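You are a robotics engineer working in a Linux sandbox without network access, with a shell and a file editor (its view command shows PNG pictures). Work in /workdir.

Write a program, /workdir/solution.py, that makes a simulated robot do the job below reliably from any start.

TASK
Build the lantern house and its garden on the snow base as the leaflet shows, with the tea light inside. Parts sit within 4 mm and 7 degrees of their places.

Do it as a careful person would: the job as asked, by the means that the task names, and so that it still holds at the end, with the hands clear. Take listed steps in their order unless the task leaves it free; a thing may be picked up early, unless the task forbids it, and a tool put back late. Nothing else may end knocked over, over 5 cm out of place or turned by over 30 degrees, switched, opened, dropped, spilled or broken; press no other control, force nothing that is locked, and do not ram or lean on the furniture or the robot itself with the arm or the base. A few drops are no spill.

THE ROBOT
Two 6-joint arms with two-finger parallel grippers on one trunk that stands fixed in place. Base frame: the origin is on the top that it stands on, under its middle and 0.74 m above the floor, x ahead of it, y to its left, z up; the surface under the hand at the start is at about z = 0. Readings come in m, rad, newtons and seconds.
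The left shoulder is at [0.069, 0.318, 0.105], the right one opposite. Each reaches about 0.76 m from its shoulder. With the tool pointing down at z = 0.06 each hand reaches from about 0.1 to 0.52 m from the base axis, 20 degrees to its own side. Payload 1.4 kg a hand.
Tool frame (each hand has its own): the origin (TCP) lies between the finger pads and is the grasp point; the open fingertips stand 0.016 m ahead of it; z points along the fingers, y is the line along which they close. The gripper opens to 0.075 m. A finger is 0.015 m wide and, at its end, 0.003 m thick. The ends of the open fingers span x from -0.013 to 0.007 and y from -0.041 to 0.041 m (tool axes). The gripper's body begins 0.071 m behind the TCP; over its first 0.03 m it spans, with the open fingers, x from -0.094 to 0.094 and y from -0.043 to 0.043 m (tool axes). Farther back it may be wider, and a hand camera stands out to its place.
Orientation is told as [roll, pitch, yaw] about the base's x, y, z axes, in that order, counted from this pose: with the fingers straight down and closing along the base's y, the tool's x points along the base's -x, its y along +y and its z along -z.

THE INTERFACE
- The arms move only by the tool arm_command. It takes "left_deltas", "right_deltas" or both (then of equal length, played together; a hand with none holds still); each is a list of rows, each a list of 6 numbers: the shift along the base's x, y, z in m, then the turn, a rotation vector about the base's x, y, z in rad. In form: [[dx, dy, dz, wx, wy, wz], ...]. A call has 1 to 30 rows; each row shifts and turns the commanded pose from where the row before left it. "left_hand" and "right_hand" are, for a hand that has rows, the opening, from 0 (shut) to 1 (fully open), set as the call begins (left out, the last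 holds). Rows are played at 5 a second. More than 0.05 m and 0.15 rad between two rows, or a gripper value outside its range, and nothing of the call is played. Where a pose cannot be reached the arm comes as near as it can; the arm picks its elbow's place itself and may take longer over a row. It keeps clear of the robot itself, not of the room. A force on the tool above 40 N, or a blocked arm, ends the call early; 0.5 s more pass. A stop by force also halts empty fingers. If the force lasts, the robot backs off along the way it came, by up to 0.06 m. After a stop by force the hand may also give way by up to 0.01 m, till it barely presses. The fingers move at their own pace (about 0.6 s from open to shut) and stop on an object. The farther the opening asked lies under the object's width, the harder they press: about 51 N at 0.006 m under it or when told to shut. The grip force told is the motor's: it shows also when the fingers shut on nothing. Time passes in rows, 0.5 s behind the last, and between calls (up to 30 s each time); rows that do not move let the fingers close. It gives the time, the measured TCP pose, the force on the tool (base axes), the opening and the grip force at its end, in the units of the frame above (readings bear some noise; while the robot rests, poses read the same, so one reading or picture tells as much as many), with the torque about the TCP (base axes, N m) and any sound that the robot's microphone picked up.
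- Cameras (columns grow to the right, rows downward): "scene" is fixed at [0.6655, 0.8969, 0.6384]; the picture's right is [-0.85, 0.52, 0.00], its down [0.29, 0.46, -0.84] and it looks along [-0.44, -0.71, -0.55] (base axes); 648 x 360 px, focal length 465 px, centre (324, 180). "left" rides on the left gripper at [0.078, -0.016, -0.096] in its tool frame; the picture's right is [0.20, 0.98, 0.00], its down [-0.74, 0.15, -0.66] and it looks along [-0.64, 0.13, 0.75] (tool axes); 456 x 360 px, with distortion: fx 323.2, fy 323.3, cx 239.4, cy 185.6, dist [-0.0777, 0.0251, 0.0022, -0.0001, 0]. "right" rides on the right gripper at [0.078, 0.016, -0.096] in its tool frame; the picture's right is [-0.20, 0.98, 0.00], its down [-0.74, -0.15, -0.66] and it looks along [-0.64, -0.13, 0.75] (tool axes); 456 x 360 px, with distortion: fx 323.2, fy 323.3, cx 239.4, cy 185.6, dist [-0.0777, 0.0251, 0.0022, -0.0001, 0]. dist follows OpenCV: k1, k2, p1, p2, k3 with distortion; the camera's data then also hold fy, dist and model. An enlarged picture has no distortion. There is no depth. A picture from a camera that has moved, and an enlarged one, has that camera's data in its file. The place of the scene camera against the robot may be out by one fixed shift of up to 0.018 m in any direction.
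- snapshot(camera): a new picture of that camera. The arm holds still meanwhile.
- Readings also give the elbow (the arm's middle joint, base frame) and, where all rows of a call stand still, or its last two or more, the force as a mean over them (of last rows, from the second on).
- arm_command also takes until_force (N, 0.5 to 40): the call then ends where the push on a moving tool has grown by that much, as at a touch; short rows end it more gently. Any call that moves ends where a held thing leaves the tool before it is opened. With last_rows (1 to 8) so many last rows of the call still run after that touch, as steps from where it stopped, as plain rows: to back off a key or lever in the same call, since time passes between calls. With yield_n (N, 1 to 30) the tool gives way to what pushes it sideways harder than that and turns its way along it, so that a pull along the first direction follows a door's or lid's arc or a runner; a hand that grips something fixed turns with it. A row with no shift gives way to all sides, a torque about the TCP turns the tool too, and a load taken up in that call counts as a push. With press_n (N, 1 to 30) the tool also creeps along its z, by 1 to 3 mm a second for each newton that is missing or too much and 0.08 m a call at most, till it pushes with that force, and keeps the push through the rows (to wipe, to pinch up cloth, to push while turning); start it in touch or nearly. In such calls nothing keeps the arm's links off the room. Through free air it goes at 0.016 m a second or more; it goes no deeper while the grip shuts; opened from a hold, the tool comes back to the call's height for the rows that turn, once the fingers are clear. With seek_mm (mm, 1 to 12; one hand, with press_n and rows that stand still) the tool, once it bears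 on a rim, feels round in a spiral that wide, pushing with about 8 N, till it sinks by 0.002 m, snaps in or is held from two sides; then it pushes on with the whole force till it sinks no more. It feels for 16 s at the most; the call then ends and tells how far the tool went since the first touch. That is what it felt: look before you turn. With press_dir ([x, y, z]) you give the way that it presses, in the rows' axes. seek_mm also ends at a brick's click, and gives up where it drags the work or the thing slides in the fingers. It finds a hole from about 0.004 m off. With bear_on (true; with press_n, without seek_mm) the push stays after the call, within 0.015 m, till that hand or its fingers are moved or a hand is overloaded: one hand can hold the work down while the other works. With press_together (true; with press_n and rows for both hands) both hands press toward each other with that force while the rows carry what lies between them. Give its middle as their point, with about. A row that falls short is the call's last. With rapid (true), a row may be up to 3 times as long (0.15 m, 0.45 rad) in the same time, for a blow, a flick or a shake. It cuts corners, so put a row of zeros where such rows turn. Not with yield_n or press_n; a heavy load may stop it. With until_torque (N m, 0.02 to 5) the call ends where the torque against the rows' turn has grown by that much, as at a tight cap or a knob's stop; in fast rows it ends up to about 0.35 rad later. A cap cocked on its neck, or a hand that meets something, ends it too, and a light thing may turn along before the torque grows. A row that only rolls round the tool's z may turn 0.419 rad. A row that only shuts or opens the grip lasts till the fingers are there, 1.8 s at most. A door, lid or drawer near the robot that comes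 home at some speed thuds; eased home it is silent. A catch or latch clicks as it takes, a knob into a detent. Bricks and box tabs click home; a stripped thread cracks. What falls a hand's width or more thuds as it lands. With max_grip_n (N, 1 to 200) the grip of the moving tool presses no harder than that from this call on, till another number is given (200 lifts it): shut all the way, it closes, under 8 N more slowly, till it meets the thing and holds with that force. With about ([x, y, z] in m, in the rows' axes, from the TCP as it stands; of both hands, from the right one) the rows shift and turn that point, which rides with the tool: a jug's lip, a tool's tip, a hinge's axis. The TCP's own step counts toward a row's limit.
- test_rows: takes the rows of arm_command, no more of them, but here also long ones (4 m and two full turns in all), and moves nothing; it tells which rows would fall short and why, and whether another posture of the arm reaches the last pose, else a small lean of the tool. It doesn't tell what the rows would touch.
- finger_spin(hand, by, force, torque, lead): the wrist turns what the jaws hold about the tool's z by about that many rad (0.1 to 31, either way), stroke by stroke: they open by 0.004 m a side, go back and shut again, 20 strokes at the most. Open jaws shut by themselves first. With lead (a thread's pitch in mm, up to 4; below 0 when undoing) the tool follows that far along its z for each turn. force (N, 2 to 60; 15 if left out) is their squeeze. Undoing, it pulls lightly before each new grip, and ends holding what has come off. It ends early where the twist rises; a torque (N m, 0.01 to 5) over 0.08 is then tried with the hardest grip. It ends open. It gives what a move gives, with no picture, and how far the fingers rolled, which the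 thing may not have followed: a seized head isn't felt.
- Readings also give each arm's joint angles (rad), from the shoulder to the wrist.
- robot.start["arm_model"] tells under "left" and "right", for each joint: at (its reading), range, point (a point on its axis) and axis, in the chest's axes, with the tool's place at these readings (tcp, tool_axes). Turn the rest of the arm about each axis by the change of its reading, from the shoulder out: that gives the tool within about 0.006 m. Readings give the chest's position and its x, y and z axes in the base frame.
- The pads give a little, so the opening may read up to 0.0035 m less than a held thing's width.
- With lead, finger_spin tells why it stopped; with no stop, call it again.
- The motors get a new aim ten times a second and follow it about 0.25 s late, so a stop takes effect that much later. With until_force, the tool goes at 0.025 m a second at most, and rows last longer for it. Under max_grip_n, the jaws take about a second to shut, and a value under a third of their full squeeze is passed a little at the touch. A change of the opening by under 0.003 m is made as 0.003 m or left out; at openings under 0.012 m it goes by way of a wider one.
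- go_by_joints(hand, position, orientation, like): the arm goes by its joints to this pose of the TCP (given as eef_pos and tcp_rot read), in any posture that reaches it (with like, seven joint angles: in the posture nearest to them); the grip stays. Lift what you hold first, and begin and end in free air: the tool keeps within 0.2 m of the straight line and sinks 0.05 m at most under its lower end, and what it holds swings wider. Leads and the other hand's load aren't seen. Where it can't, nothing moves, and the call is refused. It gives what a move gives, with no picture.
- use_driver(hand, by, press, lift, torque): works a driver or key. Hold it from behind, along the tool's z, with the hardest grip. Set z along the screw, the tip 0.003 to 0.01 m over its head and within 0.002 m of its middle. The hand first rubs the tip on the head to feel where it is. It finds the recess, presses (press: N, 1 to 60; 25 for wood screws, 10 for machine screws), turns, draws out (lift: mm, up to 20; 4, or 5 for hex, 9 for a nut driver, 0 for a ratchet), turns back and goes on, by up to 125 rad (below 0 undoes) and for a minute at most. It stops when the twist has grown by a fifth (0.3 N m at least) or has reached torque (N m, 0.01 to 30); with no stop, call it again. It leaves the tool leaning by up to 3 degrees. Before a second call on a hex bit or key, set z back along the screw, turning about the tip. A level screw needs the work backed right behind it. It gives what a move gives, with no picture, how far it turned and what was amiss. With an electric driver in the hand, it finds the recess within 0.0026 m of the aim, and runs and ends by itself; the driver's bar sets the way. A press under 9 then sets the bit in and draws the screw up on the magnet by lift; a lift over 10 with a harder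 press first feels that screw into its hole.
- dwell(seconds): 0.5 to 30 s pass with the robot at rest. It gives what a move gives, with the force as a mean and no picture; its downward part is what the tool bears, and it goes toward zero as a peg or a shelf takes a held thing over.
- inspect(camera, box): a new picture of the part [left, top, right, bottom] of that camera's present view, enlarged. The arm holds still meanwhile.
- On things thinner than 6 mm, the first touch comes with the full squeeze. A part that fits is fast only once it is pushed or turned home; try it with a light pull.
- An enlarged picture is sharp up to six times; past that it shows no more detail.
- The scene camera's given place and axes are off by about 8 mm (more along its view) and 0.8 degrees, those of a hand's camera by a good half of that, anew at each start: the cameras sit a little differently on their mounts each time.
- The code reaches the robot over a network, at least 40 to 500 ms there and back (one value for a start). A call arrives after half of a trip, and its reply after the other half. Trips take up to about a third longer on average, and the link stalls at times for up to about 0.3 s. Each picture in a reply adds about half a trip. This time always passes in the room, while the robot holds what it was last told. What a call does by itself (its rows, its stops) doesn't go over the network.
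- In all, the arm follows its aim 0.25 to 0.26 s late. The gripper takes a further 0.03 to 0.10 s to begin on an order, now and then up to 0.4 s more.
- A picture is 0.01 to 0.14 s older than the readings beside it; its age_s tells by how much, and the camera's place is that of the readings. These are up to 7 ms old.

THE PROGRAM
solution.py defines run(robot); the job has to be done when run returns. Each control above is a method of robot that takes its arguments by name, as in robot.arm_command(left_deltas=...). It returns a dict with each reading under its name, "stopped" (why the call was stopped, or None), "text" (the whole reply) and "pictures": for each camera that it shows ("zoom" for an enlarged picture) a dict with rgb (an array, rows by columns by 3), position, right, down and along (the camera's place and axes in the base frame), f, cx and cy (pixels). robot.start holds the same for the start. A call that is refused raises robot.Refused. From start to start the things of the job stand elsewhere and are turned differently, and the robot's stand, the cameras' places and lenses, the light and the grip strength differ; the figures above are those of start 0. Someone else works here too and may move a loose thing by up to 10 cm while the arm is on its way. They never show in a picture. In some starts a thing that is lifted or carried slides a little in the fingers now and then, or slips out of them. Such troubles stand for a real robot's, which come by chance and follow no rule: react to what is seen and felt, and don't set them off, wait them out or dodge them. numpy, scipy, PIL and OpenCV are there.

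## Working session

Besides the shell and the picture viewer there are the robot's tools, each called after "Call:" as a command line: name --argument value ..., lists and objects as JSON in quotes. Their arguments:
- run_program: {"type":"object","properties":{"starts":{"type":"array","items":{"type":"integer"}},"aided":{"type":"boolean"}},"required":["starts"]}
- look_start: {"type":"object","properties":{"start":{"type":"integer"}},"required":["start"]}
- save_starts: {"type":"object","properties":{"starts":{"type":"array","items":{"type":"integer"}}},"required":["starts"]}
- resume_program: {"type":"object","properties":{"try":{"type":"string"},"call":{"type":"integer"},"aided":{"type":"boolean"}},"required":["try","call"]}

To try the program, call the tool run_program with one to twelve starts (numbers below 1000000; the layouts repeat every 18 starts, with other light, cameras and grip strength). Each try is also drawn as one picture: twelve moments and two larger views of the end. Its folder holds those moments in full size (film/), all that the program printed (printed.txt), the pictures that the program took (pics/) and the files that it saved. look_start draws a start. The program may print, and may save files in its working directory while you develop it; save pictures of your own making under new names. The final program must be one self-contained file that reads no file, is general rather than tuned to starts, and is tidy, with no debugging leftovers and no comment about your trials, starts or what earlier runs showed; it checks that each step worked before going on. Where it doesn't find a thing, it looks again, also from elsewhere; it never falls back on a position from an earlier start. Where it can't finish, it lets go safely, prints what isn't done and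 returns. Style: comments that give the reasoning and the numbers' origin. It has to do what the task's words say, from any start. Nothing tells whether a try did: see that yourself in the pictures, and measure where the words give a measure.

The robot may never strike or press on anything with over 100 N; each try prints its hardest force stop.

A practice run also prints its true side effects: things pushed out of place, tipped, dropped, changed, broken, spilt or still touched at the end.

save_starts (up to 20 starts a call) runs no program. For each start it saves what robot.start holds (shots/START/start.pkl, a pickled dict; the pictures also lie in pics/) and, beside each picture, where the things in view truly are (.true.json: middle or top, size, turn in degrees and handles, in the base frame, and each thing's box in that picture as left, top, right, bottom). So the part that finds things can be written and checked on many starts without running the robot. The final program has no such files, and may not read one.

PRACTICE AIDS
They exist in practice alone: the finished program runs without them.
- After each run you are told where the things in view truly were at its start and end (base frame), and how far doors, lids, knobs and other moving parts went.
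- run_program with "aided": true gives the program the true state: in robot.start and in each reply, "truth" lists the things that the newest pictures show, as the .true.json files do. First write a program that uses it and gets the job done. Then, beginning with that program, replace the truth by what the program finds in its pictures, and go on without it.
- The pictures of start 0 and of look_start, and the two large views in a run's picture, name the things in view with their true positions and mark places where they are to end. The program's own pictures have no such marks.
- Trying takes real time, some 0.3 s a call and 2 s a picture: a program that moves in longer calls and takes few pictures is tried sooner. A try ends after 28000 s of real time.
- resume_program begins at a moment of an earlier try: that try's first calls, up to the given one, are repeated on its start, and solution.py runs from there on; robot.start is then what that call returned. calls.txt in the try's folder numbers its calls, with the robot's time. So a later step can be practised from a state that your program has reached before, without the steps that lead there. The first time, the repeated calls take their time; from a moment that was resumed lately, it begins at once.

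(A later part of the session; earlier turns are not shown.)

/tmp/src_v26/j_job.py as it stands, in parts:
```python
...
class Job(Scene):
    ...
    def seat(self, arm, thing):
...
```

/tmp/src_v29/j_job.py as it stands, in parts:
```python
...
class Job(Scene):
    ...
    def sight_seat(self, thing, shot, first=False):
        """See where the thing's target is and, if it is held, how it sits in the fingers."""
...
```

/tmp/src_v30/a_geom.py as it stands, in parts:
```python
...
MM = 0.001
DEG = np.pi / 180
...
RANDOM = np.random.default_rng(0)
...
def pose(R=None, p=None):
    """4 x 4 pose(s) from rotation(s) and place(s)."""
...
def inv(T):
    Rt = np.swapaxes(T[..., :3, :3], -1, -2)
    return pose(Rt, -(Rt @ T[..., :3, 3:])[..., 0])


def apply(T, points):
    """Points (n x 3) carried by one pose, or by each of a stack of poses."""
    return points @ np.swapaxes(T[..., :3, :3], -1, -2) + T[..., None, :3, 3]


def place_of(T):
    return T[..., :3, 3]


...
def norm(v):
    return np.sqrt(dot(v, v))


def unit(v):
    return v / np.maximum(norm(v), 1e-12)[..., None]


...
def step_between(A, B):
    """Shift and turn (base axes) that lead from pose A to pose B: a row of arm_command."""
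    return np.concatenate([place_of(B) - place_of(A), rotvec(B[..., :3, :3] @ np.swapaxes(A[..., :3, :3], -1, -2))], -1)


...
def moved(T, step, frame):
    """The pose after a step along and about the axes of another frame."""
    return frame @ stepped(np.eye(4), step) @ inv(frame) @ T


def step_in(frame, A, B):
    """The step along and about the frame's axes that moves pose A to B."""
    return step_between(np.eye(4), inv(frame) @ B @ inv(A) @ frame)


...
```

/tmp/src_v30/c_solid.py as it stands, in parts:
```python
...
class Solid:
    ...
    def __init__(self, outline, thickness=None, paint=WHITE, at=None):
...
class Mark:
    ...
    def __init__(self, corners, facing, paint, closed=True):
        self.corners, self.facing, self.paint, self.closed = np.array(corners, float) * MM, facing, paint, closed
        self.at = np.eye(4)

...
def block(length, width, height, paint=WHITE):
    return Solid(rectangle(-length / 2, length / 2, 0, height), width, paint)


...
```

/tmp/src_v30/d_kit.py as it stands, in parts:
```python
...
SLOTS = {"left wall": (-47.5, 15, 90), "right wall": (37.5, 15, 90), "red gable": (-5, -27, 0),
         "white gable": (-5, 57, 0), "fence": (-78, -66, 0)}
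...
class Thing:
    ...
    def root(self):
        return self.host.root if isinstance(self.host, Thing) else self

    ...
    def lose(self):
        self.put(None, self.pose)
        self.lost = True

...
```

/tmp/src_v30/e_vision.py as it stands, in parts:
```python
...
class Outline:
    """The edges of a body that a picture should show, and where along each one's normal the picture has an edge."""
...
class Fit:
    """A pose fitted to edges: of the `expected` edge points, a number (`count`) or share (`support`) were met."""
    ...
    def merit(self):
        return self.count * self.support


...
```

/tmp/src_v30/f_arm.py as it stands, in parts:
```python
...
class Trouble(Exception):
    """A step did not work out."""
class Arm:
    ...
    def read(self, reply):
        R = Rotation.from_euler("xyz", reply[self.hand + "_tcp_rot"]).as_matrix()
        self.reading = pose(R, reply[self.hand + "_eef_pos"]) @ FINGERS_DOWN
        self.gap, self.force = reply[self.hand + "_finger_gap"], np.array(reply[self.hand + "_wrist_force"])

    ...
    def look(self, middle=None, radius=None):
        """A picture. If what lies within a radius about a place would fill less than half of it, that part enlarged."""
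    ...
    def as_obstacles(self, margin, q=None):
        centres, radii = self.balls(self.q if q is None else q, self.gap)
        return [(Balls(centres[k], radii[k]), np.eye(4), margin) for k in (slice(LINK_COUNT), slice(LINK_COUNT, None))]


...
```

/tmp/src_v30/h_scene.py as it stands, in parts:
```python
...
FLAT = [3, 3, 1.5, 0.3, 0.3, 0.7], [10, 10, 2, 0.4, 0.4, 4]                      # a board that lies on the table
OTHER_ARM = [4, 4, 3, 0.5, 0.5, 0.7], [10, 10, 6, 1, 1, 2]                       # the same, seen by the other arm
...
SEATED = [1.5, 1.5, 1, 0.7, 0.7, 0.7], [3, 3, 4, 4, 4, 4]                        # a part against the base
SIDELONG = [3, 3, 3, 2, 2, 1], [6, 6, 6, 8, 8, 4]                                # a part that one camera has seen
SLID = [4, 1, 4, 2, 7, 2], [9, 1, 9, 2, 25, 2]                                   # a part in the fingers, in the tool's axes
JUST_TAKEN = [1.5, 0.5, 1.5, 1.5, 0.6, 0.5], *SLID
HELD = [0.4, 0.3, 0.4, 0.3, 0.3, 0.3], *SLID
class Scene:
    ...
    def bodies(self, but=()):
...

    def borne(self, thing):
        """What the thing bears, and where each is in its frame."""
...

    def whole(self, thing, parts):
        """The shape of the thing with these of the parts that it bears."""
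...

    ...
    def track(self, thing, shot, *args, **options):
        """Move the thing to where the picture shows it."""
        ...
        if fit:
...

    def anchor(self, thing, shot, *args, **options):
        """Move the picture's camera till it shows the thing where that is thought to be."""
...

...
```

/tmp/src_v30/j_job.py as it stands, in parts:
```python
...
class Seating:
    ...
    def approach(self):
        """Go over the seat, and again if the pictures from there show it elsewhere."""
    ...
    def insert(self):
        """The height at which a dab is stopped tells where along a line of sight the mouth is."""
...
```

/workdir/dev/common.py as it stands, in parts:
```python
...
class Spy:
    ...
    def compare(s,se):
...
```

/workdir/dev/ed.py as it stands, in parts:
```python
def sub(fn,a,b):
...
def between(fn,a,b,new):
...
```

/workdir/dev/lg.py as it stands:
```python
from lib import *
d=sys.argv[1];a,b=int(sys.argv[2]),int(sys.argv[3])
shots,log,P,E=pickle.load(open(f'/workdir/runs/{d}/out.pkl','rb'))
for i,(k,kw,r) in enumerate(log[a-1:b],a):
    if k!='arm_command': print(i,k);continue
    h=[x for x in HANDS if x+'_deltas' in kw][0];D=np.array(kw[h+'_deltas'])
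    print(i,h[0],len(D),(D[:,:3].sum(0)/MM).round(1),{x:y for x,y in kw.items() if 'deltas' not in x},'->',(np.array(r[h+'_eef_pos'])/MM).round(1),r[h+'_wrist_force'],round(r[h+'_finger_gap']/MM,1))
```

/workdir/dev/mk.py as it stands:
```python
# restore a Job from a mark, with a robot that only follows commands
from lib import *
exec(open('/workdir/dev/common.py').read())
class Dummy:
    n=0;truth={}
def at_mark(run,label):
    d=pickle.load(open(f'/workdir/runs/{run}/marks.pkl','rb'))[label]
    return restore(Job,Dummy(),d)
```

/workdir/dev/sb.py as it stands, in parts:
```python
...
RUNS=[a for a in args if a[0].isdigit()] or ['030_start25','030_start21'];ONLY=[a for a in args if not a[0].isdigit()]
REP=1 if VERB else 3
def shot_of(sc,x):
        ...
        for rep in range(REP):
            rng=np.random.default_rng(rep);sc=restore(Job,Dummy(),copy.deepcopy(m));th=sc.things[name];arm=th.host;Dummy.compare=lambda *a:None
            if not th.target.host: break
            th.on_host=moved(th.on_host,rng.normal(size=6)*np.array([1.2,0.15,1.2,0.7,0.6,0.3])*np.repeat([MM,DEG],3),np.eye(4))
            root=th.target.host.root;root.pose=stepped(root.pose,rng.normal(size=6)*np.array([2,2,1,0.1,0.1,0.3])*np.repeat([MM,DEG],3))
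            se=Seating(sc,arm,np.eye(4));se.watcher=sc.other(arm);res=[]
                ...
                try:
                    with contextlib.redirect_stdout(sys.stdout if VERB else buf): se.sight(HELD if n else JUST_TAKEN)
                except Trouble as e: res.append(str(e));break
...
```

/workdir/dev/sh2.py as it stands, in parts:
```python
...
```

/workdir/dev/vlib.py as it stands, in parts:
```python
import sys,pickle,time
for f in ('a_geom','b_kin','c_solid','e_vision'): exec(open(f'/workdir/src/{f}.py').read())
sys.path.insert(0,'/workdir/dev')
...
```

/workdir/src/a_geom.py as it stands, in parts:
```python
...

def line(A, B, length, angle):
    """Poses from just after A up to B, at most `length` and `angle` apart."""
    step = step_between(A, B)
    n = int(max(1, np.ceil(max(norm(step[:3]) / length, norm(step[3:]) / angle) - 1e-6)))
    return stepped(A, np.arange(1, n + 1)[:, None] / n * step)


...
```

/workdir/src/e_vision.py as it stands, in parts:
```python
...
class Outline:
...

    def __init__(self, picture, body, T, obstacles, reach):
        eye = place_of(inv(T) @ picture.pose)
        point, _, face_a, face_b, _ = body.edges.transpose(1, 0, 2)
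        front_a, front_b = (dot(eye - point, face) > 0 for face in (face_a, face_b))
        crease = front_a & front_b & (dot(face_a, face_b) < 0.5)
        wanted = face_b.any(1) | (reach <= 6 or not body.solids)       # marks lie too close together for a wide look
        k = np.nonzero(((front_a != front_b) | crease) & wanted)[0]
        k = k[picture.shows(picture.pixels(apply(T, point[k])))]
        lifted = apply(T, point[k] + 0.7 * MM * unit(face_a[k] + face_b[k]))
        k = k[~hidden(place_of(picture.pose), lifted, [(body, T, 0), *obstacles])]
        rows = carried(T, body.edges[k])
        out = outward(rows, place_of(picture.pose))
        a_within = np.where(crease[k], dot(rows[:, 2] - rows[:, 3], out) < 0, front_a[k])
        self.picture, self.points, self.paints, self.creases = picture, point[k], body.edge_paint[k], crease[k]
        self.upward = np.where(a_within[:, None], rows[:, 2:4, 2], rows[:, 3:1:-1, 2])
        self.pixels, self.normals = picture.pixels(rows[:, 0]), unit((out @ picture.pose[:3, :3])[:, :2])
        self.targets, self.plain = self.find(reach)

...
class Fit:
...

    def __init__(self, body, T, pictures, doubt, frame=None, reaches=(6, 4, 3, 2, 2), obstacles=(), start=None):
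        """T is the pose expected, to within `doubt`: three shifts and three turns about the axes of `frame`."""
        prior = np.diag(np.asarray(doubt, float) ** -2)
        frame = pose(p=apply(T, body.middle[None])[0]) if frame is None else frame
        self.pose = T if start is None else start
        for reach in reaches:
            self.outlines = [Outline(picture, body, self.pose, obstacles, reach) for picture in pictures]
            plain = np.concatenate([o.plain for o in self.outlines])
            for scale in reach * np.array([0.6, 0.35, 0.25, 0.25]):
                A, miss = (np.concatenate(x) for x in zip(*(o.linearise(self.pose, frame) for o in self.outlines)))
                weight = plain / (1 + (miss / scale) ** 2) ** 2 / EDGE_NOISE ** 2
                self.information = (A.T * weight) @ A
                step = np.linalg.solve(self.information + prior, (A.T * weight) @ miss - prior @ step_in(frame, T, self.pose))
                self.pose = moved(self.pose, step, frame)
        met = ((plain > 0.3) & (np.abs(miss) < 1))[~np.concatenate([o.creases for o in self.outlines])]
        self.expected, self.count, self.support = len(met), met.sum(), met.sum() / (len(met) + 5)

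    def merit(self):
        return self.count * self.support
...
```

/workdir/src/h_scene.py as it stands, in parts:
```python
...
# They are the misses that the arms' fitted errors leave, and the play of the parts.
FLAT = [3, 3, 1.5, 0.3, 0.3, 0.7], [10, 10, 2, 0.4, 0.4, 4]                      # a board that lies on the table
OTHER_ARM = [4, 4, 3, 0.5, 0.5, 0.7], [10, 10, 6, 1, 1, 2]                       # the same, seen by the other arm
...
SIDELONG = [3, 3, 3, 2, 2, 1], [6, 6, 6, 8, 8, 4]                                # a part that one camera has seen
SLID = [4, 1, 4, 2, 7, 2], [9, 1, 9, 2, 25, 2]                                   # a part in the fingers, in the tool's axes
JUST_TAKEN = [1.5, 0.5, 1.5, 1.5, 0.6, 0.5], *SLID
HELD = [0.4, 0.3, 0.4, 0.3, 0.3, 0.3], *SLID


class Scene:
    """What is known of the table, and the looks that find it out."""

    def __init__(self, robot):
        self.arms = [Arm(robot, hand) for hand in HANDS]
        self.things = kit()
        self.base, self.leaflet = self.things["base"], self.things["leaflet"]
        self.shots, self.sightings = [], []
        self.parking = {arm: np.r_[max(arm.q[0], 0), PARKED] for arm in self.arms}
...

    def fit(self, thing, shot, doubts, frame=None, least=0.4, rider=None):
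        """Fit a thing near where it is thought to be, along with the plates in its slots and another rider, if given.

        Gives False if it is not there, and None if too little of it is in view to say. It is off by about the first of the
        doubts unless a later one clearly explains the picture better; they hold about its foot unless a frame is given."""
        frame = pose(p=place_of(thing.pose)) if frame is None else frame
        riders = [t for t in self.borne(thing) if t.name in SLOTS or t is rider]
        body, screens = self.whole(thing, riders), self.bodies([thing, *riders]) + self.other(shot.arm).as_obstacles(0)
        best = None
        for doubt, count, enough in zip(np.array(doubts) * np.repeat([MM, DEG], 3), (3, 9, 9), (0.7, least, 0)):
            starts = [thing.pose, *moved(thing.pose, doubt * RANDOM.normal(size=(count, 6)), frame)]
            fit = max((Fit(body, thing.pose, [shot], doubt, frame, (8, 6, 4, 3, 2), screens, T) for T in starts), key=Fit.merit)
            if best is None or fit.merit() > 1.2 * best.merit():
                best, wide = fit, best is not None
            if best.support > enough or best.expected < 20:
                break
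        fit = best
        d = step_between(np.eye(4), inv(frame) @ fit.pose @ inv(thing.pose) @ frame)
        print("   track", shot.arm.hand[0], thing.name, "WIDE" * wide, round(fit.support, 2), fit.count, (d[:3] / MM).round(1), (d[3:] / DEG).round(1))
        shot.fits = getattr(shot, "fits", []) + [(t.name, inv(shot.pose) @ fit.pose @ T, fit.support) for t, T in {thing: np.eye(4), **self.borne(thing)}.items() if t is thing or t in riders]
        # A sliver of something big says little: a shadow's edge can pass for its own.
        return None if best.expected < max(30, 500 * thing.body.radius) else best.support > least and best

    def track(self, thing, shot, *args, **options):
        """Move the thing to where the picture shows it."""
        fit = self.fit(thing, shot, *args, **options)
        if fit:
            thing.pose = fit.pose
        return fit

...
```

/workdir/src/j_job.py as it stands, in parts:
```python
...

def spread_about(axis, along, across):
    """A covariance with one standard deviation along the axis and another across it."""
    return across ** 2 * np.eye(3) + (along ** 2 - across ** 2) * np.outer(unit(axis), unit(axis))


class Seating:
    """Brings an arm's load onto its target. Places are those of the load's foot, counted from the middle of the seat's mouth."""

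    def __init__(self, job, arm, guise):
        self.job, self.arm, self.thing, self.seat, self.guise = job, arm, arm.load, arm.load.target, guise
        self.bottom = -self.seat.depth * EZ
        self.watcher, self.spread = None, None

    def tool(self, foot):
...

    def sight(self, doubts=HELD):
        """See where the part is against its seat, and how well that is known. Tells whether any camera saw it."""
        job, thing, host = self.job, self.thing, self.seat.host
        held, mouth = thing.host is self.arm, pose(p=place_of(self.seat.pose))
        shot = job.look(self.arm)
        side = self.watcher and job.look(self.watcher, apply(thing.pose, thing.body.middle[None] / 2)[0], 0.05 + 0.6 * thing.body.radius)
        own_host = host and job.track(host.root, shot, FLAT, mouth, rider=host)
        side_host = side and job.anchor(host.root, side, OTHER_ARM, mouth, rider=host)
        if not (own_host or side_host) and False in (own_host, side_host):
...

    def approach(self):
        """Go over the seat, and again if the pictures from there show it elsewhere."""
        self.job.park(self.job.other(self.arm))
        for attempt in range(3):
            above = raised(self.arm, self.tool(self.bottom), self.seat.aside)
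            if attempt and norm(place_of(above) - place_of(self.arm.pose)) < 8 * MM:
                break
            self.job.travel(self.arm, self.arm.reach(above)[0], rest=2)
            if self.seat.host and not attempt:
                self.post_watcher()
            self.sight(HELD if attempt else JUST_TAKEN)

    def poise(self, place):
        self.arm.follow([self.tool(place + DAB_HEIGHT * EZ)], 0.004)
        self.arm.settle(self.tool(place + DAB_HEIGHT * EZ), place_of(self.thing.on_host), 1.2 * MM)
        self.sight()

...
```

```bash
cd /workdir; cat > /tmp/e.py <<'E'
import sys;sys.path.insert(0,'/workdir/dev')
from ed import *
sub('a_geom','''def line(A, B, length, angle):''','''def spread_in(frame, spread, own_frame):
    """A covariance of steps along and about the axes of its own frame, told in another."""
    T = inv(frame) @ own_frame
    R = T[:3, :3]
    change = np.block([[R, np.cross(place_of(T), R.T).T], [0 * R, R]])
    return change @ spread @ change.T


def spread_about(axis, along, across):
    """A covariance with one standard deviation along the axis and another across it."""
    return across ** 2 * np.eye(3) + (along ** 2 - across ** 2) * np.outer(unit(axis), unit(axis))


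def line(A, B, length, angle):''')
sub('e_vision','def __init__(self, picture, body, T, obstacles, reach):','def __init__(self, picture, body, T, obstacles, reach, marks=True):')
sub('e_vision','''        wanted = face_b.any(1) | (reach <= 6 or not body.solids)       # marks lie too close together for a wide look
        k = np.nonzero(((front_a != front_b) | crease) & wanted)[0]
''','''        k = np.nonzero(((front_a != front_b) | crease) & (face_b.any(1) | marks))[0]
''')
between('e_vision','    def __init__(self, body, T, pictures, doubt,','            plain = np.concatenate([o.plain','''    def __init__(self, body, T, pictures, doubt, frame=None, reaches=(6, 4, 3, 2, 2), obstacles=(), start=None, zoom=1):
        """T is the pose expected, to within `doubt`: three shifts and three turns about the axes of `frame`.

        Edges are sought within ever fewer pixels, `zoom` times as many at first. Marks lie too close together for that."""
        prior = np.diag(np.asarray(doubt, float) ** -2)
        self.frame = frame = pose(p=apply(T, body.middle[None])[0]) if frame is None else frame
        self.pose = T if start is None else start
        for reach, factor in zip(reaches, np.geomspace(zoom, 1, len(reaches))):
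            marks, reach = reach <= 6 or not body.solids, round(reach * factor)
            self.outlines = [Outline(picture, body, self.pose, obstacles, reach, marks) for picture in pictures]
''')
sub('e_vision','''        self.expected, self.count, self.support = len(met), met.sum(), met.sum() / (len(met) + 5)
''','''        self.expected, self.count, self.support = len(met), met.sum(), met.sum() / (len(met) + 5)
        self.spread = np.linalg.inv(self.information + prior)
''')
between('h_scene','    def fit(self, thing, shot, doubts','    def track(self','''    def fit(self, thing, shot, doubts, frame=None, least=0.4, rider=None, hints=()):
        """Fit a thing near where it is thought to be, along with the plates in its slots and another rider, if given.

        Gives False if it is not there, and None if too little of it is in view to say. It is off by about the first of the
        doubts unless a later one clearly explains the picture better; they hold about its foot unless a frame is given."""
        frame = pose(p=place_of(thing.pose)) if frame is None else frame
        riders = [t for t in self.borne(thing) if t.name in SLOTS or t is rider]
        body, screens = self.whole(thing, riders), self.bodies([thing, *riders]) + self.other(shot.arm).as_obstacles(0)
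        zoom = np.clip(shot.lens.focal[0] / norm(place_of(shot.pose) - place_of(frame)) / 1600, 1, shot.lens.focal[0] / 300)
        best, enough = None, max(30, 500 * thing.body.radius)
        for doubt, count, good in zip(np.array(doubts) * np.repeat([MM, DEG], 3), (3, 9, 9), (0.7, least, 0)):
            starts = [thing.pose, *hints, *moved(thing.pose, doubt * RANDOM.normal(size=(count, 6)), frame)]
            fit = max((Fit(body, thing.pose, [shot], doubt, frame, (8, 6, 4, 3, 2), screens, T, zoom) for T in starts), key=Fit.merit)
            if best is None or fit.merit() > 1.2 * best.merit():
                best, wide = fit, best is not None
            if best.support > good or best.expected < enough:  # in a sliver, a wide look takes a shadow's edge for the thing's
                break
        fit = best
        d = step_between(np.eye(4), inv(frame) @ fit.pose @ inv(thing.pose) @ frame)
        print("   track", shot.arm.hand[0], thing.name, "WIDE" * wide, round(fit.support, 2), fit.count, (d[:3] / MM).round(1), (d[3:] / DEG).round(1))
        shot.fits = getattr(shot, "fits", []) + [(t.name, inv(shot.pose) @ fit.pose @ T, fit.support) for t, T in {thing: np.eye(4), **self.borne(thing)}.items() if t is thing or t in riders]
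        if best.expected < enough:
            return best if best.support > 0.7 else None
        return best.support > least and best

''')
between('j_job','def spread_about(','class Seating:','''def blur(shot, fit, frame):
    """How well a fit is known, about the frame. The edges' own scatter is the smaller part: chamfers, shade and blur move
    an outline by about 0.3 mm, which changes its size, and so the distance that it seems to have."""
    line = place_of(shot.pose) - place_of(frame)
    size = min(0.06, norm(np.ptp(fit.outlines[0].points, axis=0)) / 2)
    floor = block_diag(spread_about(line, 0.3 * MM * norm(line) / size, 0.3 * MM), spread_about(line, 0.3 * MM / size / 2, 0.3 * MM / size * 2))
    return spread_in(frame, fit.spread, fit.frame) + floor


''')
between('j_job','    def sight(self, doubts=HELD):','    def approach(self):','''    def sight_seat(self, shot, side, frame):
        """Move the seat to where the own camera sees it, and the watcher's camera to match. Gives how well each is known."""
        job, host = self.job, self.seat.host
        if not host:
            return np.diag((np.array(FLAT[0]) * UNITS) ** 2), None
        own = job.track(host.root, shot, FLAT, frame, rider=host)
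        if side and self.side_on_host is not None:
            side.pose = host.root.pose @ self.side_on_host
        other = side and job.anchor(host.root, side, OTHER_ARM, frame, 0.5, rider=host)
        if not (own or other) and False in (own, other):
            host.root.lose()
            raise Trouble(f"the {host.root.name} is not where it was")
        if other:
            self.side_on_host = inv(host.root.pose) @ side.pose
        if host.host:
            own, other = job.track(host, shot, SEATED), side and job.anchor(host, side, SEATED)
        return blur(shot, own, frame) if own else np.diag((np.array(FLAT[0]) * UNITS) ** 2), other and blur(side, other, frame)

    def sight(self, doubts=HELD):
        """See where the part is against its seat, and how well that is known. Tells whether any camera saw it.

        The own camera sees a plate edge on, so it is trusted with a large slide only where the watcher sees nothing."""
        job, thing, host = self.job, self.thing, self.seat.host
        frame, tool = pose(p=place_of(thing.pose)), self.arm.pose if thing.host is self.arm else None
        shot = job.look(self.arm)
        side = self.watcher and job.look(self.watcher, apply(thing.pose, thing.body.middle[None] / 2)[0], 0.05 + 0.6 * thing.body.radius)
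        seat_spread, side_spread = self.sight_seat(shot, side, pose(p=place_of(self.seat.pose)))
        other = isinstance(side_spread, np.ndarray) and job.fit(thing, side, SIDELONG, least=0.5)
        slid = [moved(thing.pose, step_in(tool, thing.pose, other.pose) * [1, 0, 1, 0, 1, 0], tool)] if other and tool is not None else []
        own = job.track(thing, shot, doubts[:1] if other else doubts, tool, hints=slid)
        spread = blur(shot, own, frame) if own else np.diag((np.array(SIDELONG[0]) * UNITS) ** 2)
        both = spread + seat_spread
        if other:
            apart = step_in(frame, thing.pose, other.pose)
            weight = np.linalg.inv(both + side_spread + blur(side, other, frame))
            thing.pose, seat_step = moved(thing.pose, spread @ weight @ apart, frame), -seat_spread @ weight @ apart
            host.root.pose = moved(host.root.pose, seat_step * [1, 1, 1, 0, 0, 1], frame)
            unsettled = (apart - both @ weight @ apart) * (1 - np.r_[np.zeros(6)])
            print("   fused", (both @ weight @ apart / UNITS).round(1), (unsettled / UNITS).round(1), round(np.sqrt(apart @ weight @ apart), 1))
            both = (both - both @ weight @ both) * max(1, apart @ weight @ apart / 6)
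        self.spread = self.seat.pose[:3, :3].T @ both[:3, :3] @ self.seat.pose[:3, :3]
        job.robot.compare(self)
        return bool(own or other)

''')
sub('j_job','self.watcher, self.spread = None, None','self.watcher, self.side_on_host, self.spread = None, None, None')
sub('h_scene','FLAT = [3, 3, 1.5','UNITS = np.repeat([MM, DEG], 3)\nFLAT = [3, 3, 1.5')
sub('h_scene','np.array(doubts) * np.repeat([MM, DEG], 3)','doubts * UNITS')
E
cat dev/ed.py; python /tmp/e.py && cd dev && python sb.py
```

```text
def sub(fn,a,b):
    fn='/workdir/src/'+fn;s=open(fn).read();assert s.count(a)==1,(fn,a,s.count(a));open(fn,'w').write(s.replace(a,b))
def between(fn,a,b,new):
    fn='/workdir/src/'+fn;s=open(fn).read();assert s.count(a)==1,(fn,a,s.count(a));i=s.index(a);j=s.index(b,i+1) if b else len(s);open(fn,'w').write(s[:i]+new+s[j:])Traceback (most recent call last):
  File "/tmp/e.py", line 3, in <module>
    sub('a_geom','''def line(A, B, length, angle):''','''def spread_in(frame, spread, own_frame):
    ~~~^^^^^^^^^^^^^^^^^^^^^^^^^^^^^^^^^^^^^^^^^^^^^^^^^^^^^^^^^^^^^^^^^^^^^^^^^^^^^^^^^^^^^^^^^^
        """A covariance of steps along and about the axes of its own frame, told in another."""
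        ^^^^^^^^^^^^^^^^^^^^^^^^^^^^^^^^^^^^^^^^^^^^^^^^^^^^^^^^^^^^^^^^^^^^^^^^^^^^^^^^^^^^^^^
    ...<10 lines>...
    
    
    def line(A, B, length, angle):''')
    ^^^^^^^^^^^^^^^^^^^^^^^^^^^^^^^^^^
  File "/workdir/dev/ed.py", line 2, in sub
    fn='/workdir/src/'+fn;s=open(fn).read();assert s.count(a)==1,(fn,a,s.count(a));open(fn,'w').write(s.replace(a,b))
                            ~~~~^^^^
FileNotFoundError: [Errno 2] No such file or directory: '/workdir/src/a_geom'
```

```bash
cd /workdir; sed -i "s#fn='/workdir/src/'+fn;#fn='/workdir/src/'+fn.removesuffix('.py')+'.py';#" dev/ed.py; python /tmp/e.py && cd dev && python sb.py
```

```text
25 tea light   0.8 -0.7 0.3      z2.0 | 1.0 -0.3 0.2      z1.9
25 tea light   0.9 -0.8 0.5      z2.2 | 1.1 -0.4 0.2      z2.1
25 tea light   0.9 -0.9 0.5      z2.3 | 1.1 -0.5 0.2      z2.1
25 left wall   -0.7 1.4 0.7      z2.7 | -0.1 0.4 0.7      z1.1
25 left wall   -0.8 1.3 0.6      z2.8 | -0.2 0.4 0.6      z1.0
25 left wall   -0.9 1.3 0.5      z2.8 | -0.2 0.3 0.5      z0.9
25 right wall  -0.2 1.1 0.8      z2.0 | 0.2 0.3 0.6       z1.1
25 right wall  -0.4 1.0 0.5      z1.9 | 0.1 0.3 0.4       z0.8
25 right wall  -0.4 1.0 0.5      z2.0 | 0.1 0.2 0.4       z0.7
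25 red gable   -0.1 0.4 0.6      z1.3 | -0.3 0.1 0.4      z0.9
25 red gable   0.1 0.4 0.5       z1.2 | -0.2 0.2 0.3      z0.8
25 red gable   0.1 0.4 0.4       z1.2 | -0.1 0.2 0.3      z0.7
25 white gable 1.3 -0.4 -1.1     z1.8 | 1.7 0.2 -1.1      z2.9
25 white gable 2.0 -0.5 -1.5     z2.7 | 2.3 0.1 -1.5      z3.7
25 white gable 2.1 -0.5 -1.4     z2.8 | 2.3 0.1 -1.4      z3.7
25 roof        -0.4 -0.9 1.3     z2.8 | -0.5 -0.1 1.5     z2.4
25 roof        -0.4 -0.9 1.3     z2.8 | -0.5 -0.1 1.5     z2.4
25 roof        -0.4 -0.9 1.2     z2.7 | -0.6 -0.1 1.5     z2.4
25 chimney     -0.2 0.7 0.2      z1.3 | -0.1 0.4 -0.1     z0.8
25 chimney     -0.3 0.7 0.1      z1.2 | -0.2 0.4 -0.1     z0.8
25 chimney     -0.5 0.7 0.1      z1.5 | -0.2 0.5 -0.1     z1.0
25 tall tree   -0.1 -0.2 -0.4    z0.4 | -0.0 0.4 -0.6     z0.9
25 tall tree   0.0 -0.2 -0.9     z0.7 | 0.1 0.4 -1.2      z1.3
25 tall tree   0.3 -0.2 -0.9     z0.8 | 0.3 0.4 -1.1      z1.4
25 small tree  0.8 1.2 0.2       z2.4 | 0.3 0.2 0.1       z0.8
25 small tree  0.7 1.2 0.1       z2.3 | 0.3 0.2 0.0       z0.6
25 small tree  0.6 1.2 0.1       z2.2 | 0.2 0.2 0.0       z0.5
25 star        -0.6 -0.5 0.4     z1.2 | 0.1 0.2 0.6       z0.9 | -0.3 0.1 0.4      z0.7
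25 star        -0.5 -0.5 0.4     z1.1 | 0.2 0.2 0.6       z1.1 | -0.3 0.0 0.8      z1.1
25 star        -0.2 -0.4 0.1     z0.8 | 0.4 0.2 0.5       z1.0 | -0.1 0.1 0.6      z0.7
25 snowman     -0.1 -0.3 -0.4    z0.8 | -0.9 -0.8 -0.6    z2.2
25 snowman     -0.4 -0.0 -0.2    z0.8 | -1.0 -0.6 -0.5    z2.2
25 snowman     -0.4 0.2 -0.3     z1.0 | -0.9 -0.5 -0.6    z2.0
25 fence       -0.8 -0.9 1.0     z1.9 | -0.0 0.1 0.6      z1.2
25 fence       -0.6 -0.7 0.6     z1.2 | 0.0 0.2 0.4       z0.9
25 fence       -0.3 -0.7 0.6     z1.0 | 0.3 0.3 0.4       z1.0
25 hat         2.2 0.2 -0.6      z3.8 | 1.8 0.4 -0.7      z3.5
25 hat         2.1 0.1 -0.6      z3.7 | 1.7 0.4 -0.8      z3.4
25 hat         2.1 -0.1 -0.5     z3.6 | 1.6 0.3 -0.8      z3.3
21 tea light   1.2 -0.6 0.6      z2.8 | 0.8 -0.9 0.2      z2.3
21 tea light   1.1 -0.6 0.5      z2.6 | 0.7 -0.9 0.1      z2.3
21 tea light   1.1 -0.7 0.5      z2.5 | 0.7 -1.0 0.1      z2.3
21 left wall   -0.3 -0.9 0.9     z1.9 | -0.3 -1.1 0.4     z2.0
21 left wall   -0.5 -0.9 0.8     z1.8 | -0.4 -1.1 0.3     z1.9
21 left wall   -0.6 -1.0 0.8     z2.0 | -0.4 -1.1 0.3     z2.0
21 right wall  0.4 -0.3 0.4      z1.1 | -0.3 -0.6 0.3     z1.1
21 right wall  0.4 -0.3 0.3      z0.9 | -0.3 -0.6 0.3     z1.2
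21 right wall  0.3 -0.4 0.4      z1.1 | -0.3 -0.6 0.3     z1.2
21 red gable   0.5 -0.2 -0.1     z0.9 | 0.0 0.1 0.0       z0.3
21 red gable   0.4 -0.2 -0.2     z0.7 | -0.0 0.1 -0.0     z0.3
21 red gable   0.3 -0.2 -0.1     z0.7 | -0.0 0.2 0.0      z0.3
poised: rms [0.8  0.48 0.68] lateral median 0.49 max 2.31 z median 1.2 max 3.7 time 238
```

```bash
cd /workdir/dev; python sb.py -v 030_start25 white hat; sed -n '/mark white gable/,/mark roof/p' ../runs/030_start25/printed.txt | cut -c1-120; python sh2.py 030_start25 183 184 187 188
```

```text
   track r base  0.8 330 [-2.6 -1.4  0.2] [ 0.1  0.1 -0. ]
   track l base  0.81 356 [-0.9 -0.8 -0.8] [-0.3  0.  -0.4]
   track l white gable  0.86 171 [0.2 0.7 1. ] [-0.5 -0.2  0.4]
   track r white gable  0.68 95 [ 0.5 -0.1  0. ] [-0.1  0.1  0.1]
   fused [ 0.   0.1  0.1 -0.2 -0.   0.1] [ 0.4  1.1  1.2 -0.2 -0.3  0.4] 0.9
  > 183 1.3 -0.4 -1.1     z1.8 [0.3 0.5 0.9]
   track r base  0.82 355 [-0.4  1.  -0.1] [ 0. -0.  0.]
   track l base  0.78 307 [0.2 0.4 0.1] [ 0.1  0.2 -0.2]
   track l white gable  0.89 173 [0.2 1.5 0.9] [-0.1 -0.7  0.4]
   track r white gable  0.78 67 [-0.1 -0.1 -0. ] [ 0.2 -0.  -0. ]
   fused [-0.3  0.4 -0.1  0.  -0.   0. ] [ 0.   1.   1.  -0.1 -0.4  0.4] 1.4
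  > 188 1.7 0.2 -1.1      z2.8 [0.3 0.5 0.6]
25 white gable 1.3 -0.4 -1.1     z1.8 | 1.7 0.2 -1.1      z2.8
   track r base  0.78 134 [-2.6 -2.7  0.4] [-0.1  0.1  0.1]
   track l base  0.7 129 [3.5 1.4 1.9] [-0.2 -0.1 -0.5]
   track r snowman  0.72 91 [-0.  -0.1 -0.2] [-0.1  0.   0. ]
   track l snowman  0.69 99 [0.1 0.2 0.1] [ 0.2 -0.   0. ]
   track l hat  0.62 47 [ 0.8 -1.  -0.1] [ 0.6  1.8 -0. ]
   track r hat  0.81 26 [-0.7 -0.2 -0.8] [0.2 0.  0. ]
   fused [ 0.   0.  -0.2  0.1  0.8 -0.2] [ 0.9 -0.3 -0.6  0.5  0.9  0.2] 0.8
  > 510 2.2 0.2 -0.4      z3.6 [0.3 0.4 0.8]
   track r base  0.79 134 [-0.1  0.5 -0.1] [-0.  -0.   0.2]
   track l base  0.75 166 [ 0.4  0.2 -0.1] [ 0.1  0.1 -0. ]
   track r snowman  0.74 93 [ 0.   0.  -0.2] [ 0.1 -0.   0. ]
   track l snowman  0.79 135 [-0.5  0.6  0.3] [ 0.4  0.3 -0. ]
   track l hat  0.71 53 [ 0.9 -0.4 -1.1] [ 0.3  1.2 -0. ]
   track r hat  0.81 26 [-0.  -0.1 -0. ] [ 0. -0.  0.]
   fused [ 0.  -0.1 -0.5 -0.1  0.5 -0.2] [ 1.  -0.3 -0.7  0.4  0.7  0.2] 0.8
  > 514 1.8 0.5 -0.7      z3.4 [0.3 0.4 0.7]
25 hat         2.2 0.2 -0.4      z3.6 | 1.8 0.5 -0.7      z3.4
poised: rms [1.74 0.36 0.91] lateral median 1.78 max 1.84 z median 3.1 max 3.4 time 15
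# mark white gable 170 115
  plan right 3.3 1 -30 
   track r rack  0.67 197 [ 0.9 -0.3 -1.2] [-0.1 -0.2 -0.1]
   track r white gable  0.93 151 [ 0.1  0.2 -0.2] [-0.1 -0.1 -0. ]
  plan right 3.3 1 -30 
   track r white gable  0.92 139 [ 0.4  0.1 -0.2] [ 0.   0.1 -0.2]
  grip [ 0.5 -0.2  0.6 -0.3 -0.  -0. ] gap 4.4 5.0
  watch 200 0.95 0.36 [-0.95 -0.24 -0.19] -0.05
   track r base  0.79 329 [-0.  -0.2 -1.6] [0.  0.1 0.1]
   track l base  0.81 358 [-0.9 -0.7 -0.8] [-0.3  0.  -0.4]
   track r white gable  0.67 93 [ 0.5 -0.2  0.2] [-0.1  0.   0.2]
   track l white gable  0.87 172 [0.3 1.2 0.2] [-0.3 -0.2  0.4]
   fused [ 0.   0.5 -0.5 -0.1  0.   0.1] [0.4 0.6 0.6]
   = foot [ 0.8  6.3 18.5] true-est [-2. -1.  1.] tilt 0 0.6
# mark over white gable 184 121
   track r base  0.82 355 [-0.4  1.5 -0.6] [ 0. -0. -0.]
   track l base  0.77 304 [-0.3 -1.4 -0.5] [-0.2  0.3 -0.6]
   track r white gable  0.8 67 [-0.1 -0.   0. ] [ 0.2 -0.   0. ]
   track l white gable  0.89 174 [-0.2  1.8  0.1] [ 0.1 -0.3  0.3]
   fused [-0.2  0.9 -0.7  0.  -0.   0.1] [0.4 0.6 0.6]
   = foot [0.4 0.4 3.1] true-est [-0. -0.  1.] tilt 0 0.4
   dab [-0.  0. -0.] [-0.2 -0.2 -1.5] [0.  0.8 1.6]
   dab [ 0.4  0.1 -0.9] [ 1.5 -0.2 -5.2] [-0.4 -0.6 -0.4]
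     on [  1.2   0.1 -10.5] [0.6 0.5 1.2]
     on [  1.4   0.3 -10.6] [0.2 0.3 3.1]
   track r base  0.88 328 [-0.2  0.7 -0.3] [-0.1 -0.1 -0.1]
   track l base  0.74 258 [-0.4 -1.4 -1.2] [-0.2  0.3 -0.5]
   track r white gable  0.7 31 [-0.1  0.1  0. ] [ 0.1 -0.   0.1]
   track l white gable  0.85 83 [ 0.1  2.1 -0.7] [ 0.7 -0.7  0.2]
   fused [-0.   1.3 -1.2  0.2 -0.2 -0. ] [0.4 0.6 0.8]
   = foot [  0.7   0.3 -11.1] true-est [-0. -1.  2.] tilt 1 1.3
   home [ 0.3  0.2 -0.7] [0.2 0.3 3.1]
   track r base  0.81 506 [ 0.4  0.  -0.7] [-0.1  0.2  0.2]
   track l base  0.82 441 [-0.4 -0.  -1.3] [-0.1  0.1 -0.6]
   track r white gable  0.84 100 [ 0.2  0.2 -0.1] [-0.   0.  -0.2]
   track l white gable  0.94 151 [0.5 1.1 0.9] [ 0.1 -0.2  0.1]
   fused [ 0.1  0.1 -0.1  0.  -0.   0. ] [0.4 0.6 0.7]
   = foot [-0.3  0.2 -9.7] true-est [ 0. -0. -0.] tilt 0 0.4
   sits True [-0.3  0.2 -0.2 -0.   0.  -0.2]
  TRUE [ 0. -0. -0.] foot 0.011 tilt 0 yaw 0 base [0.299, -0.158] -92.0
# mark roof 200 126Traceback (most recent call last):
  File "/workdir/dev/sh2.py", line 6, in <module>
    x=shots[calls.index(int(c))];p=repic(x);im=cv2.resize(gam(p.rgb,0.75),None,fx=Z,fy=Z,interpolation=cv2.INTER_CUBIC)
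            ~~~~~~~~~~~^^^^^^^^
ValueError: 187 is not in list
```

```bash
cd /workdir; cat > /tmp/e.py <<'E'
import sys;sys.path.insert(0,'/workdir/dev')
from ed import *
between('h_scene','SLID = [4','class Scene','''SLID = [4, 1, 4, 2, 7, 2], [9, 1, 9, 2, 25, 2]                                   # a part in the fingers, in the tool's axes
HELD = [1.5, 0.4, 1.5, 0.8, 0.8, 0.5], *SLID


''')
sub('j_job','self.sight(HELD if attempt else JUST_TAKEN)','self.sight()')
E
python /tmp/e.py; sed -i 's/se.sight(HELD if n else JUST_TAKEN)/se.sight()/; s/REP=1 if VERB else 3/REP=1 if VERB else 2/' dev/sb.py; cd dev; python sb.py
```

```text
25 tea light   0.8 -0.7 0.3      z1.9 | 1.0 -0.3 0.2      z1.9
25 tea light   0.8 -0.8 0.5      z2.2 | 1.1 -0.4 0.2      z2.0
25 left wall   -0.8 1.4 0.7      z2.7 | -0.2 0.3 0.6      z0.9
25 left wall   -0.8 1.4 0.6      z2.8 | -0.2 0.3 0.5      z0.9
25 right wall  -0.2 1.1 0.8      z2.0 | 0.2 0.3 0.5       z0.8
25 right wall  -0.3 1.0 0.6      z2.0 | 0.1 0.2 0.4       z0.7
25 red gable   -0.1 0.4 0.6      z1.3 | -0.3 0.2 0.4      z0.9
25 red gable   -0.0 0.4 0.5      z1.2 | -0.3 0.2 0.3      z0.8
25 white gable 1.3 -0.4 -1.2     z1.8 | 1.2 0.4 -0.6      z1.7
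25 white gable 2.1 -0.5 -1.5     z2.7 | 1.5 0.3 -0.8      z1.9
25 roof        -0.4 -0.9 1.3     z2.8 | -0.5 -0.1 1.5     z2.4
25 roof        -0.4 -0.9 1.3     z2.8 | -0.5 -0.1 1.5     z2.4
25 chimney     -0.2 0.7 0.2      z1.3 | -0.1 0.5 -0.1     z0.9
25 chimney     -0.3 0.8 0.1      z1.4 | -0.1 0.5 -0.1     z0.9
25 tall tree   -0.0 -0.2 -0.5    z0.4 | 0.3 0.5 -0.2      z1.0
25 tall tree   0.1 -0.3 -0.9     z0.7 | 0.1 0.3 -1.1      z1.1
25 small tree  0.8 1.2 0.2       z2.4 | 0.3 0.2 0.1       z0.6
25 small tree  0.7 1.3 0.0       z2.3 | 0.3 0.2 -0.0      z0.6
25 star        -0.6 -0.4 0.3     z1.0 | 0.1 0.2 0.7       z1.0 | 0.0 0.3 0.3       z0.5
25 star        -0.6 -0.5 0.4     z1.2 | 0.1 0.1 0.7       z1.1 | 0.0 0.2 0.4       z0.6
25 snowman     -0.2 -0.4 -0.4    z0.9 | -1.3 -0.8 -0.5    z2.6
25 snowman     -0.3 0.1 -0.3     z0.8 | -1.0 -0.7 -0.4    z2.2
25 fence       0.5 -0.2 -0.4     z0.7 | 0.0 0.1 0.6       z1.1
25 fence       -0.4 -0.7 0.6     z1.0 | 0.1 0.1 0.5       z1.0
25 hat         2.1 0.1 -0.6      z3.8 | 1.9 0.5 -0.7      z3.5
25 hat         2.0 -0.0 -0.7     z3.6 | 1.7 0.4 -0.8      z3.4
21 tea light   1.2 -0.6 0.6      z2.8 | 0.7 -0.9 0.2      z2.3
21 tea light   1.1 -0.6 0.6      z2.5 | 0.7 -1.0 0.1      z2.3
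21 left wall   -0.3 -0.9 0.9     z1.9 | -0.3 -1.0 0.3     z1.7
21 left wall   -0.4 -0.9 0.8     z1.8 | -0.3 -1.0 0.3     z1.6
21 right wall  0.5 -0.3 0.3      z1.0 | -0.3 -0.5 0.2     z1.0
21 right wall  0.4 0.4 -0.0      z1.0 | -0.4 -0.1 -0.1    z0.8
21 red gable   0.5 -0.2 -0.2     z0.9 | 0.1 0.2 0.1       z0.4
21 red gable   0.4 -0.2 -0.2     z0.7 | 0.1 0.2 0.1       z0.4
poised: rms [0.72 0.46 0.58] lateral median 0.51 max 1.93 z median 1.1 max 3.5 time 187
```

```bash
cd /workdir; sed -n '/mark snowman/,/mark fence/p' runs/030_start25/printed.txt | cut -c1-120 | head -40; cd dev;  python lg.py 030_start25 432 446 | cut -c1-100
```

```text
# mark snowman 418 214
   track l snowman  0.82 154 [-0.8  0.4  0.9] [ 0.  -0.2  0.1]
   face 140 -148 4.3
  plan right 9.4 0 40 RELAY
   track l snowman  0.77 129 [ 2.   0.8 -0.9] [0.1 0.1 0.7]
  plan right 9.2 0 35 RELAY
   track r snowman  0.82 111 [-2.1 -1.7  0.2] [0.  0.3 0.1]
  grip [ 0.5 -0.1 -0.4 -0.2  0.5  0.1] gap 34.1 36.0
  watch 200 0.98 0.33 [ 0.62 -0.76 -0.18] 0.46
   track r base WIDE 0.34 70 [-4.6 -8.8  1.1] [-0.   0.1  0.2]
   track l base  0.4 83 [-1.5 -7.6 -1. ] [ 0.1  0.5 -0.1]
   track r snowman  0.67 67 [-0.2 -0.4 -0.4] [ 0.4  0.2 -0.1]
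   track l snowman WIDE 0.66 127 [3.4 8.8 3.9] [-0.2 -0.7  0.8]
   fused [ 5.   7.5  2.4 -0.  -0.1  0. ] [0.5 0.6 2.9]
   = foot [-8.4  4.4 21.9] true-est [-1. -1. -3.] tilt 1 1.0
   track r base  0.91 60 [ 0.1 -1.5  2.9] [ 0.1  0.  -0. ]
   track l base WIDE 0.85 137 [ 3.6 -0.3  5.7] [-0.3 -0.1 -0. ]
   track r snowman WIDE 0.7 70 [-2.5 -0.5  2.1] [ 0.8 -0.6 -0.6]
   track l snowman  0.74 134 [-0.   2.8  0.3] [ 0.9 -0.7 -0. ]
   fused [ 0.6  2.3 -0.3  0.9 -0.2 -0.1] [0.5 0.5 2.9]
   = foot [-2.   1.4 15.2] true-est [-0. -1. -0.] tilt 1 1.2
# mark over snowman 438 229
   track r base  0.88 51 [0.9 1.2 2.4] [ 0.1 -0.   0.1]
   track l base  0.38 57 [ 4.8  2.1 -1.2] [-0.2  0.2  0.1]
the base is not where it was; trying again
   track l base  0.71 306 [4.9 1.4 5.7] [-0.5  0.   0.1]
  watch 200 0.98 0.37 [ 0.49 -0.85 -0.2 ] 0.39
   track r base  0.69 106 [-2.7 -1.1 -2.1] [-0.2  0.   0.2]
   track l base  0.91 145 [0.8 0.2 3.2] [ 0.1 -0.2 -0.4]
   track r snowman  0.61 61 [0.8 0.1 0.3] [ 0.1 -0.4 -0. ]
   track l snowman  0.72 129 [0.9 0.4 3.9] [-0.2  0.1 -0.1]
   fused [ 0.8  0.2  3.7 -0.2  0.1 -0. ] [0.4 0.5 0.7]
   = foot [-1.2  3.4 24.1] true-est [ 0.  1. -0.] tilt 1 1.0
# mark over snowman 452 236
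   track r base  0.78 95 [ 0.8 -0.6  3.2] [ 0.1  0.  -0.3]
   track l base  0.84 115 [1.7 0.3 3.3] [-0.  -0.3 -0. ]
   track r snowman WIDE 0.67 67 [0.4 0.1 0.4] [-0.3  1.   0.2]
   track l snowman  0.7 122 [-1.6  0.6  4.1] [ 0.1  1.2 -0. ]
   fused [-0.2 -0.5  2.9 -0.5  0.6  0.1] [0.4 0.5 0.8]
   = foot [-0.5 -0.5  3. ] true-est [1. 0. 0.] tilt 0 0.2
432 r 18 [106.7  34.5  10.6] {} -> [ 256.2 -247.3   69.4] [-0.1, -0.2, 0.2] 34.1
433 l 28 [-174.1 -457.1 -523.6] {} -> [ 123.8 -156.1  200. ] [-0.2, 0.4, -0.1] 75.0
434 snapshot
435 inspect
436 r 4 [-4.6 -7.6 -2.9] {} -> [ 252.6 -255.1   65.7] [0.9, -0.4, -1.0] 34.1
437 snapshot
438 inspect
439 r 3 [  0.2  -1.  -10.4] {} -> [ 252.4 -256.5   54.8] [-0.2, 0.2, 0.0] 34.1
440 r 8 [-0. -0. -0.] {} -> [ 251.2 -257.1   53.8] [0.1, -0.1, 0.0] 34.1
441 snapshot
442 inspect
443 r 6 [ 0.4 -0.9 27.3] {} -> [ 250.  -257.8   79.6] [0.8, 0.3, -2.2] 34.1
444 r 29 [ 34.2 -34.7 654.4] {} -> [ 287.9 -291.8  734.1] [-1.5, 0.9, -0.7] 34.1
445 l 12 [-16.9  97.8  44.5] {} -> [106.4 -60.9 243. ] [0.1, -1.5, 0.6] 75.0
446 snapshot
```

```bash
cd /workdir; cat > /tmp/e.py <<'E'
import sys;sys.path.insert(0,'/workdir/dev')
from ed import *
sub('h_scene','''        for doubt, count, good in zip(doubts * UNITS, (3, 9, 9), (0.7, least, 0)):
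''','''        for doubt, count, good, wider in zip(doubts * UNITS, (3, 9, 9), (0.7, 0.55, 0), (1, 1.7, 2.2)):
''')
sub('h_scene','screens, T, zoom) for T','screens, T, wider * zoom) for T')
E
python /tmp/e.py; cd dev; python - <<'E'
s=open('sb.py').read()
s=s.replace("np.array([1.2,0.15,1.2,0.7,0.6,0.3])","np.array([3,0.15,3,0.7,6,0.3] if '-w' in sys.argv else [1.2,0.15,1.2,0.7,0.6,0.3])").replace("np.array([2,2,1,0.1,0.1,0.3])","np.array([6,6,1.5,0.1,0.1,1] if '-w' in sys.argv else [2,2,1,0.1,0.1,0.3])").replace("default_rng(rep)","default_rng(rep+m['n'])")
open('sb.py','w').write(s)
E
python sb.py -w
```

```text
25 tea light   1.7 -1.4 0.2      z2.6 | 1.7 -0.9 0.3      z3.3
25 tea light   1.1 -1.1 0.5      z2.8 | 1.2 -0.5 0.2      z2.3
25 left wall   0.4 2.0 1.9       z1.5 | 0.2 0.5 1.1       z1.6
25 left wall   -1.0 1.1 0.2      z2.7 | -0.2 0.2 0.4      z0.7
25 right wall  0.8 1.5 1.7       z1.6 | 0.5 0.4 0.8       z1.5
25 right wall  0.7 0.8 0.6       z0.7 | 0.5 0.3 0.5       z1.0
25 red gable   18.4 0.9 2.0      z5.9 | 2.0 0.9 -1.4      z0.8
25 red gable   -0.4 0.2 1.0      z1.7 | -0.4 0.1 0.5      z0.9
25 white gable 2.6 -0.6 -1.6     z3.4 | 1.7 0.3 -0.8      z2.1
25 white gable -0.4 -0.2 -1.0    z1.0 | 0.7 0.3 -0.7      z1.2
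25 roof        -0.3 -0.8 1.4     z2.8 | -0.5 -0.1 1.5     z2.4
25 roof        -0.1 -0.9 1.3     z2.7 | -0.5 -0.1 1.5     z2.4
25 chimney     -0.1 0.9 0.2      z1.6 | -0.1 0.6 -0.0     z1.0
25 chimney     -0.1 0.9 0.3      z1.3 | -0.1 0.3 -0.0     z0.5
25 tall tree   5.2 -14.7 -0.7    z5.1 | the base is not where it was
25 tall tree   -6.8 -13.4 -1.1   z4.9 | the base is not where it was
25 small tree  0.9 1.1 0.4       z2.5 | 0.4 0.1 0.1       z0.7
25 small tree  0.8 1.3 0.4       z2.7 | 0.3 0.2 0.2       z0.7
25 star        3.5 0.9 0.6       z2.0 | 1.6 0.8 -0.0      z2.3 | 1.3 1.1 0.3       z1.8
25 star        -2.6 -1.9 2.0     z1.1 | -0.6 0.0 1.0      z1.4 | -0.1 0.2 0.5      z0.7
25 snowman     1.0 0.6 -0.8      z0.4 | -0.7 -0.3 -0.5    z1.5
25 snowman     1.1 -0.6 -0.3     z1.4 | -0.7 -0.9 -0.2    z1.9
25 fence       -0.1 -0.5 0.3     z0.7 | -0.0 0.1 0.7      z1.1
25 fence       -0.2 -0.6 0.2     z0.6 | -0.2 0.1 0.6      z1.0
25 hat         1.5 0.3 0.2       z2.0 | 1.4 0.5 -0.7      z2.7
25 hat         2.0 0.5 -0.2      z2.4 | 1.7 0.6 -0.6      z3.3
21 tea light   1.6 0.2 0.9       z2.6 | 1.0 -0.5 0.7      z2.4
21 tea light   0.4 -1.7 0.4      z2.7 | 0.3 -1.4 -0.0     z2.7
21 left wall   -0.0 -0.9 0.5     z1.0 | -0.2 -1.0 0.2     z1.7
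21 left wall   0.1 -1.0 1.2      z1.8 | -0.3 -1.0 0.4     z1.8
21 right wall  0.0 -0.4 0.4      z0.4 | -0.5 -0.5 0.2     z1.2
21 right wall  1.4 0.0 0.8       z1.2 | -0.2 -0.5 0.2     z0.9
21 red gable   -2.9 3.7 -2.6     z0.9 | -0.7 0.9 -0.4     z1.5
21 red gable   0.8 -0.3 0.2      z1.1 | 0.1 0.1 0.2       z0.4
poised: rms [0.87 0.58 0.66] lateral median 0.67 max 2.20 z median 1.5 max 3.3 time 198
```

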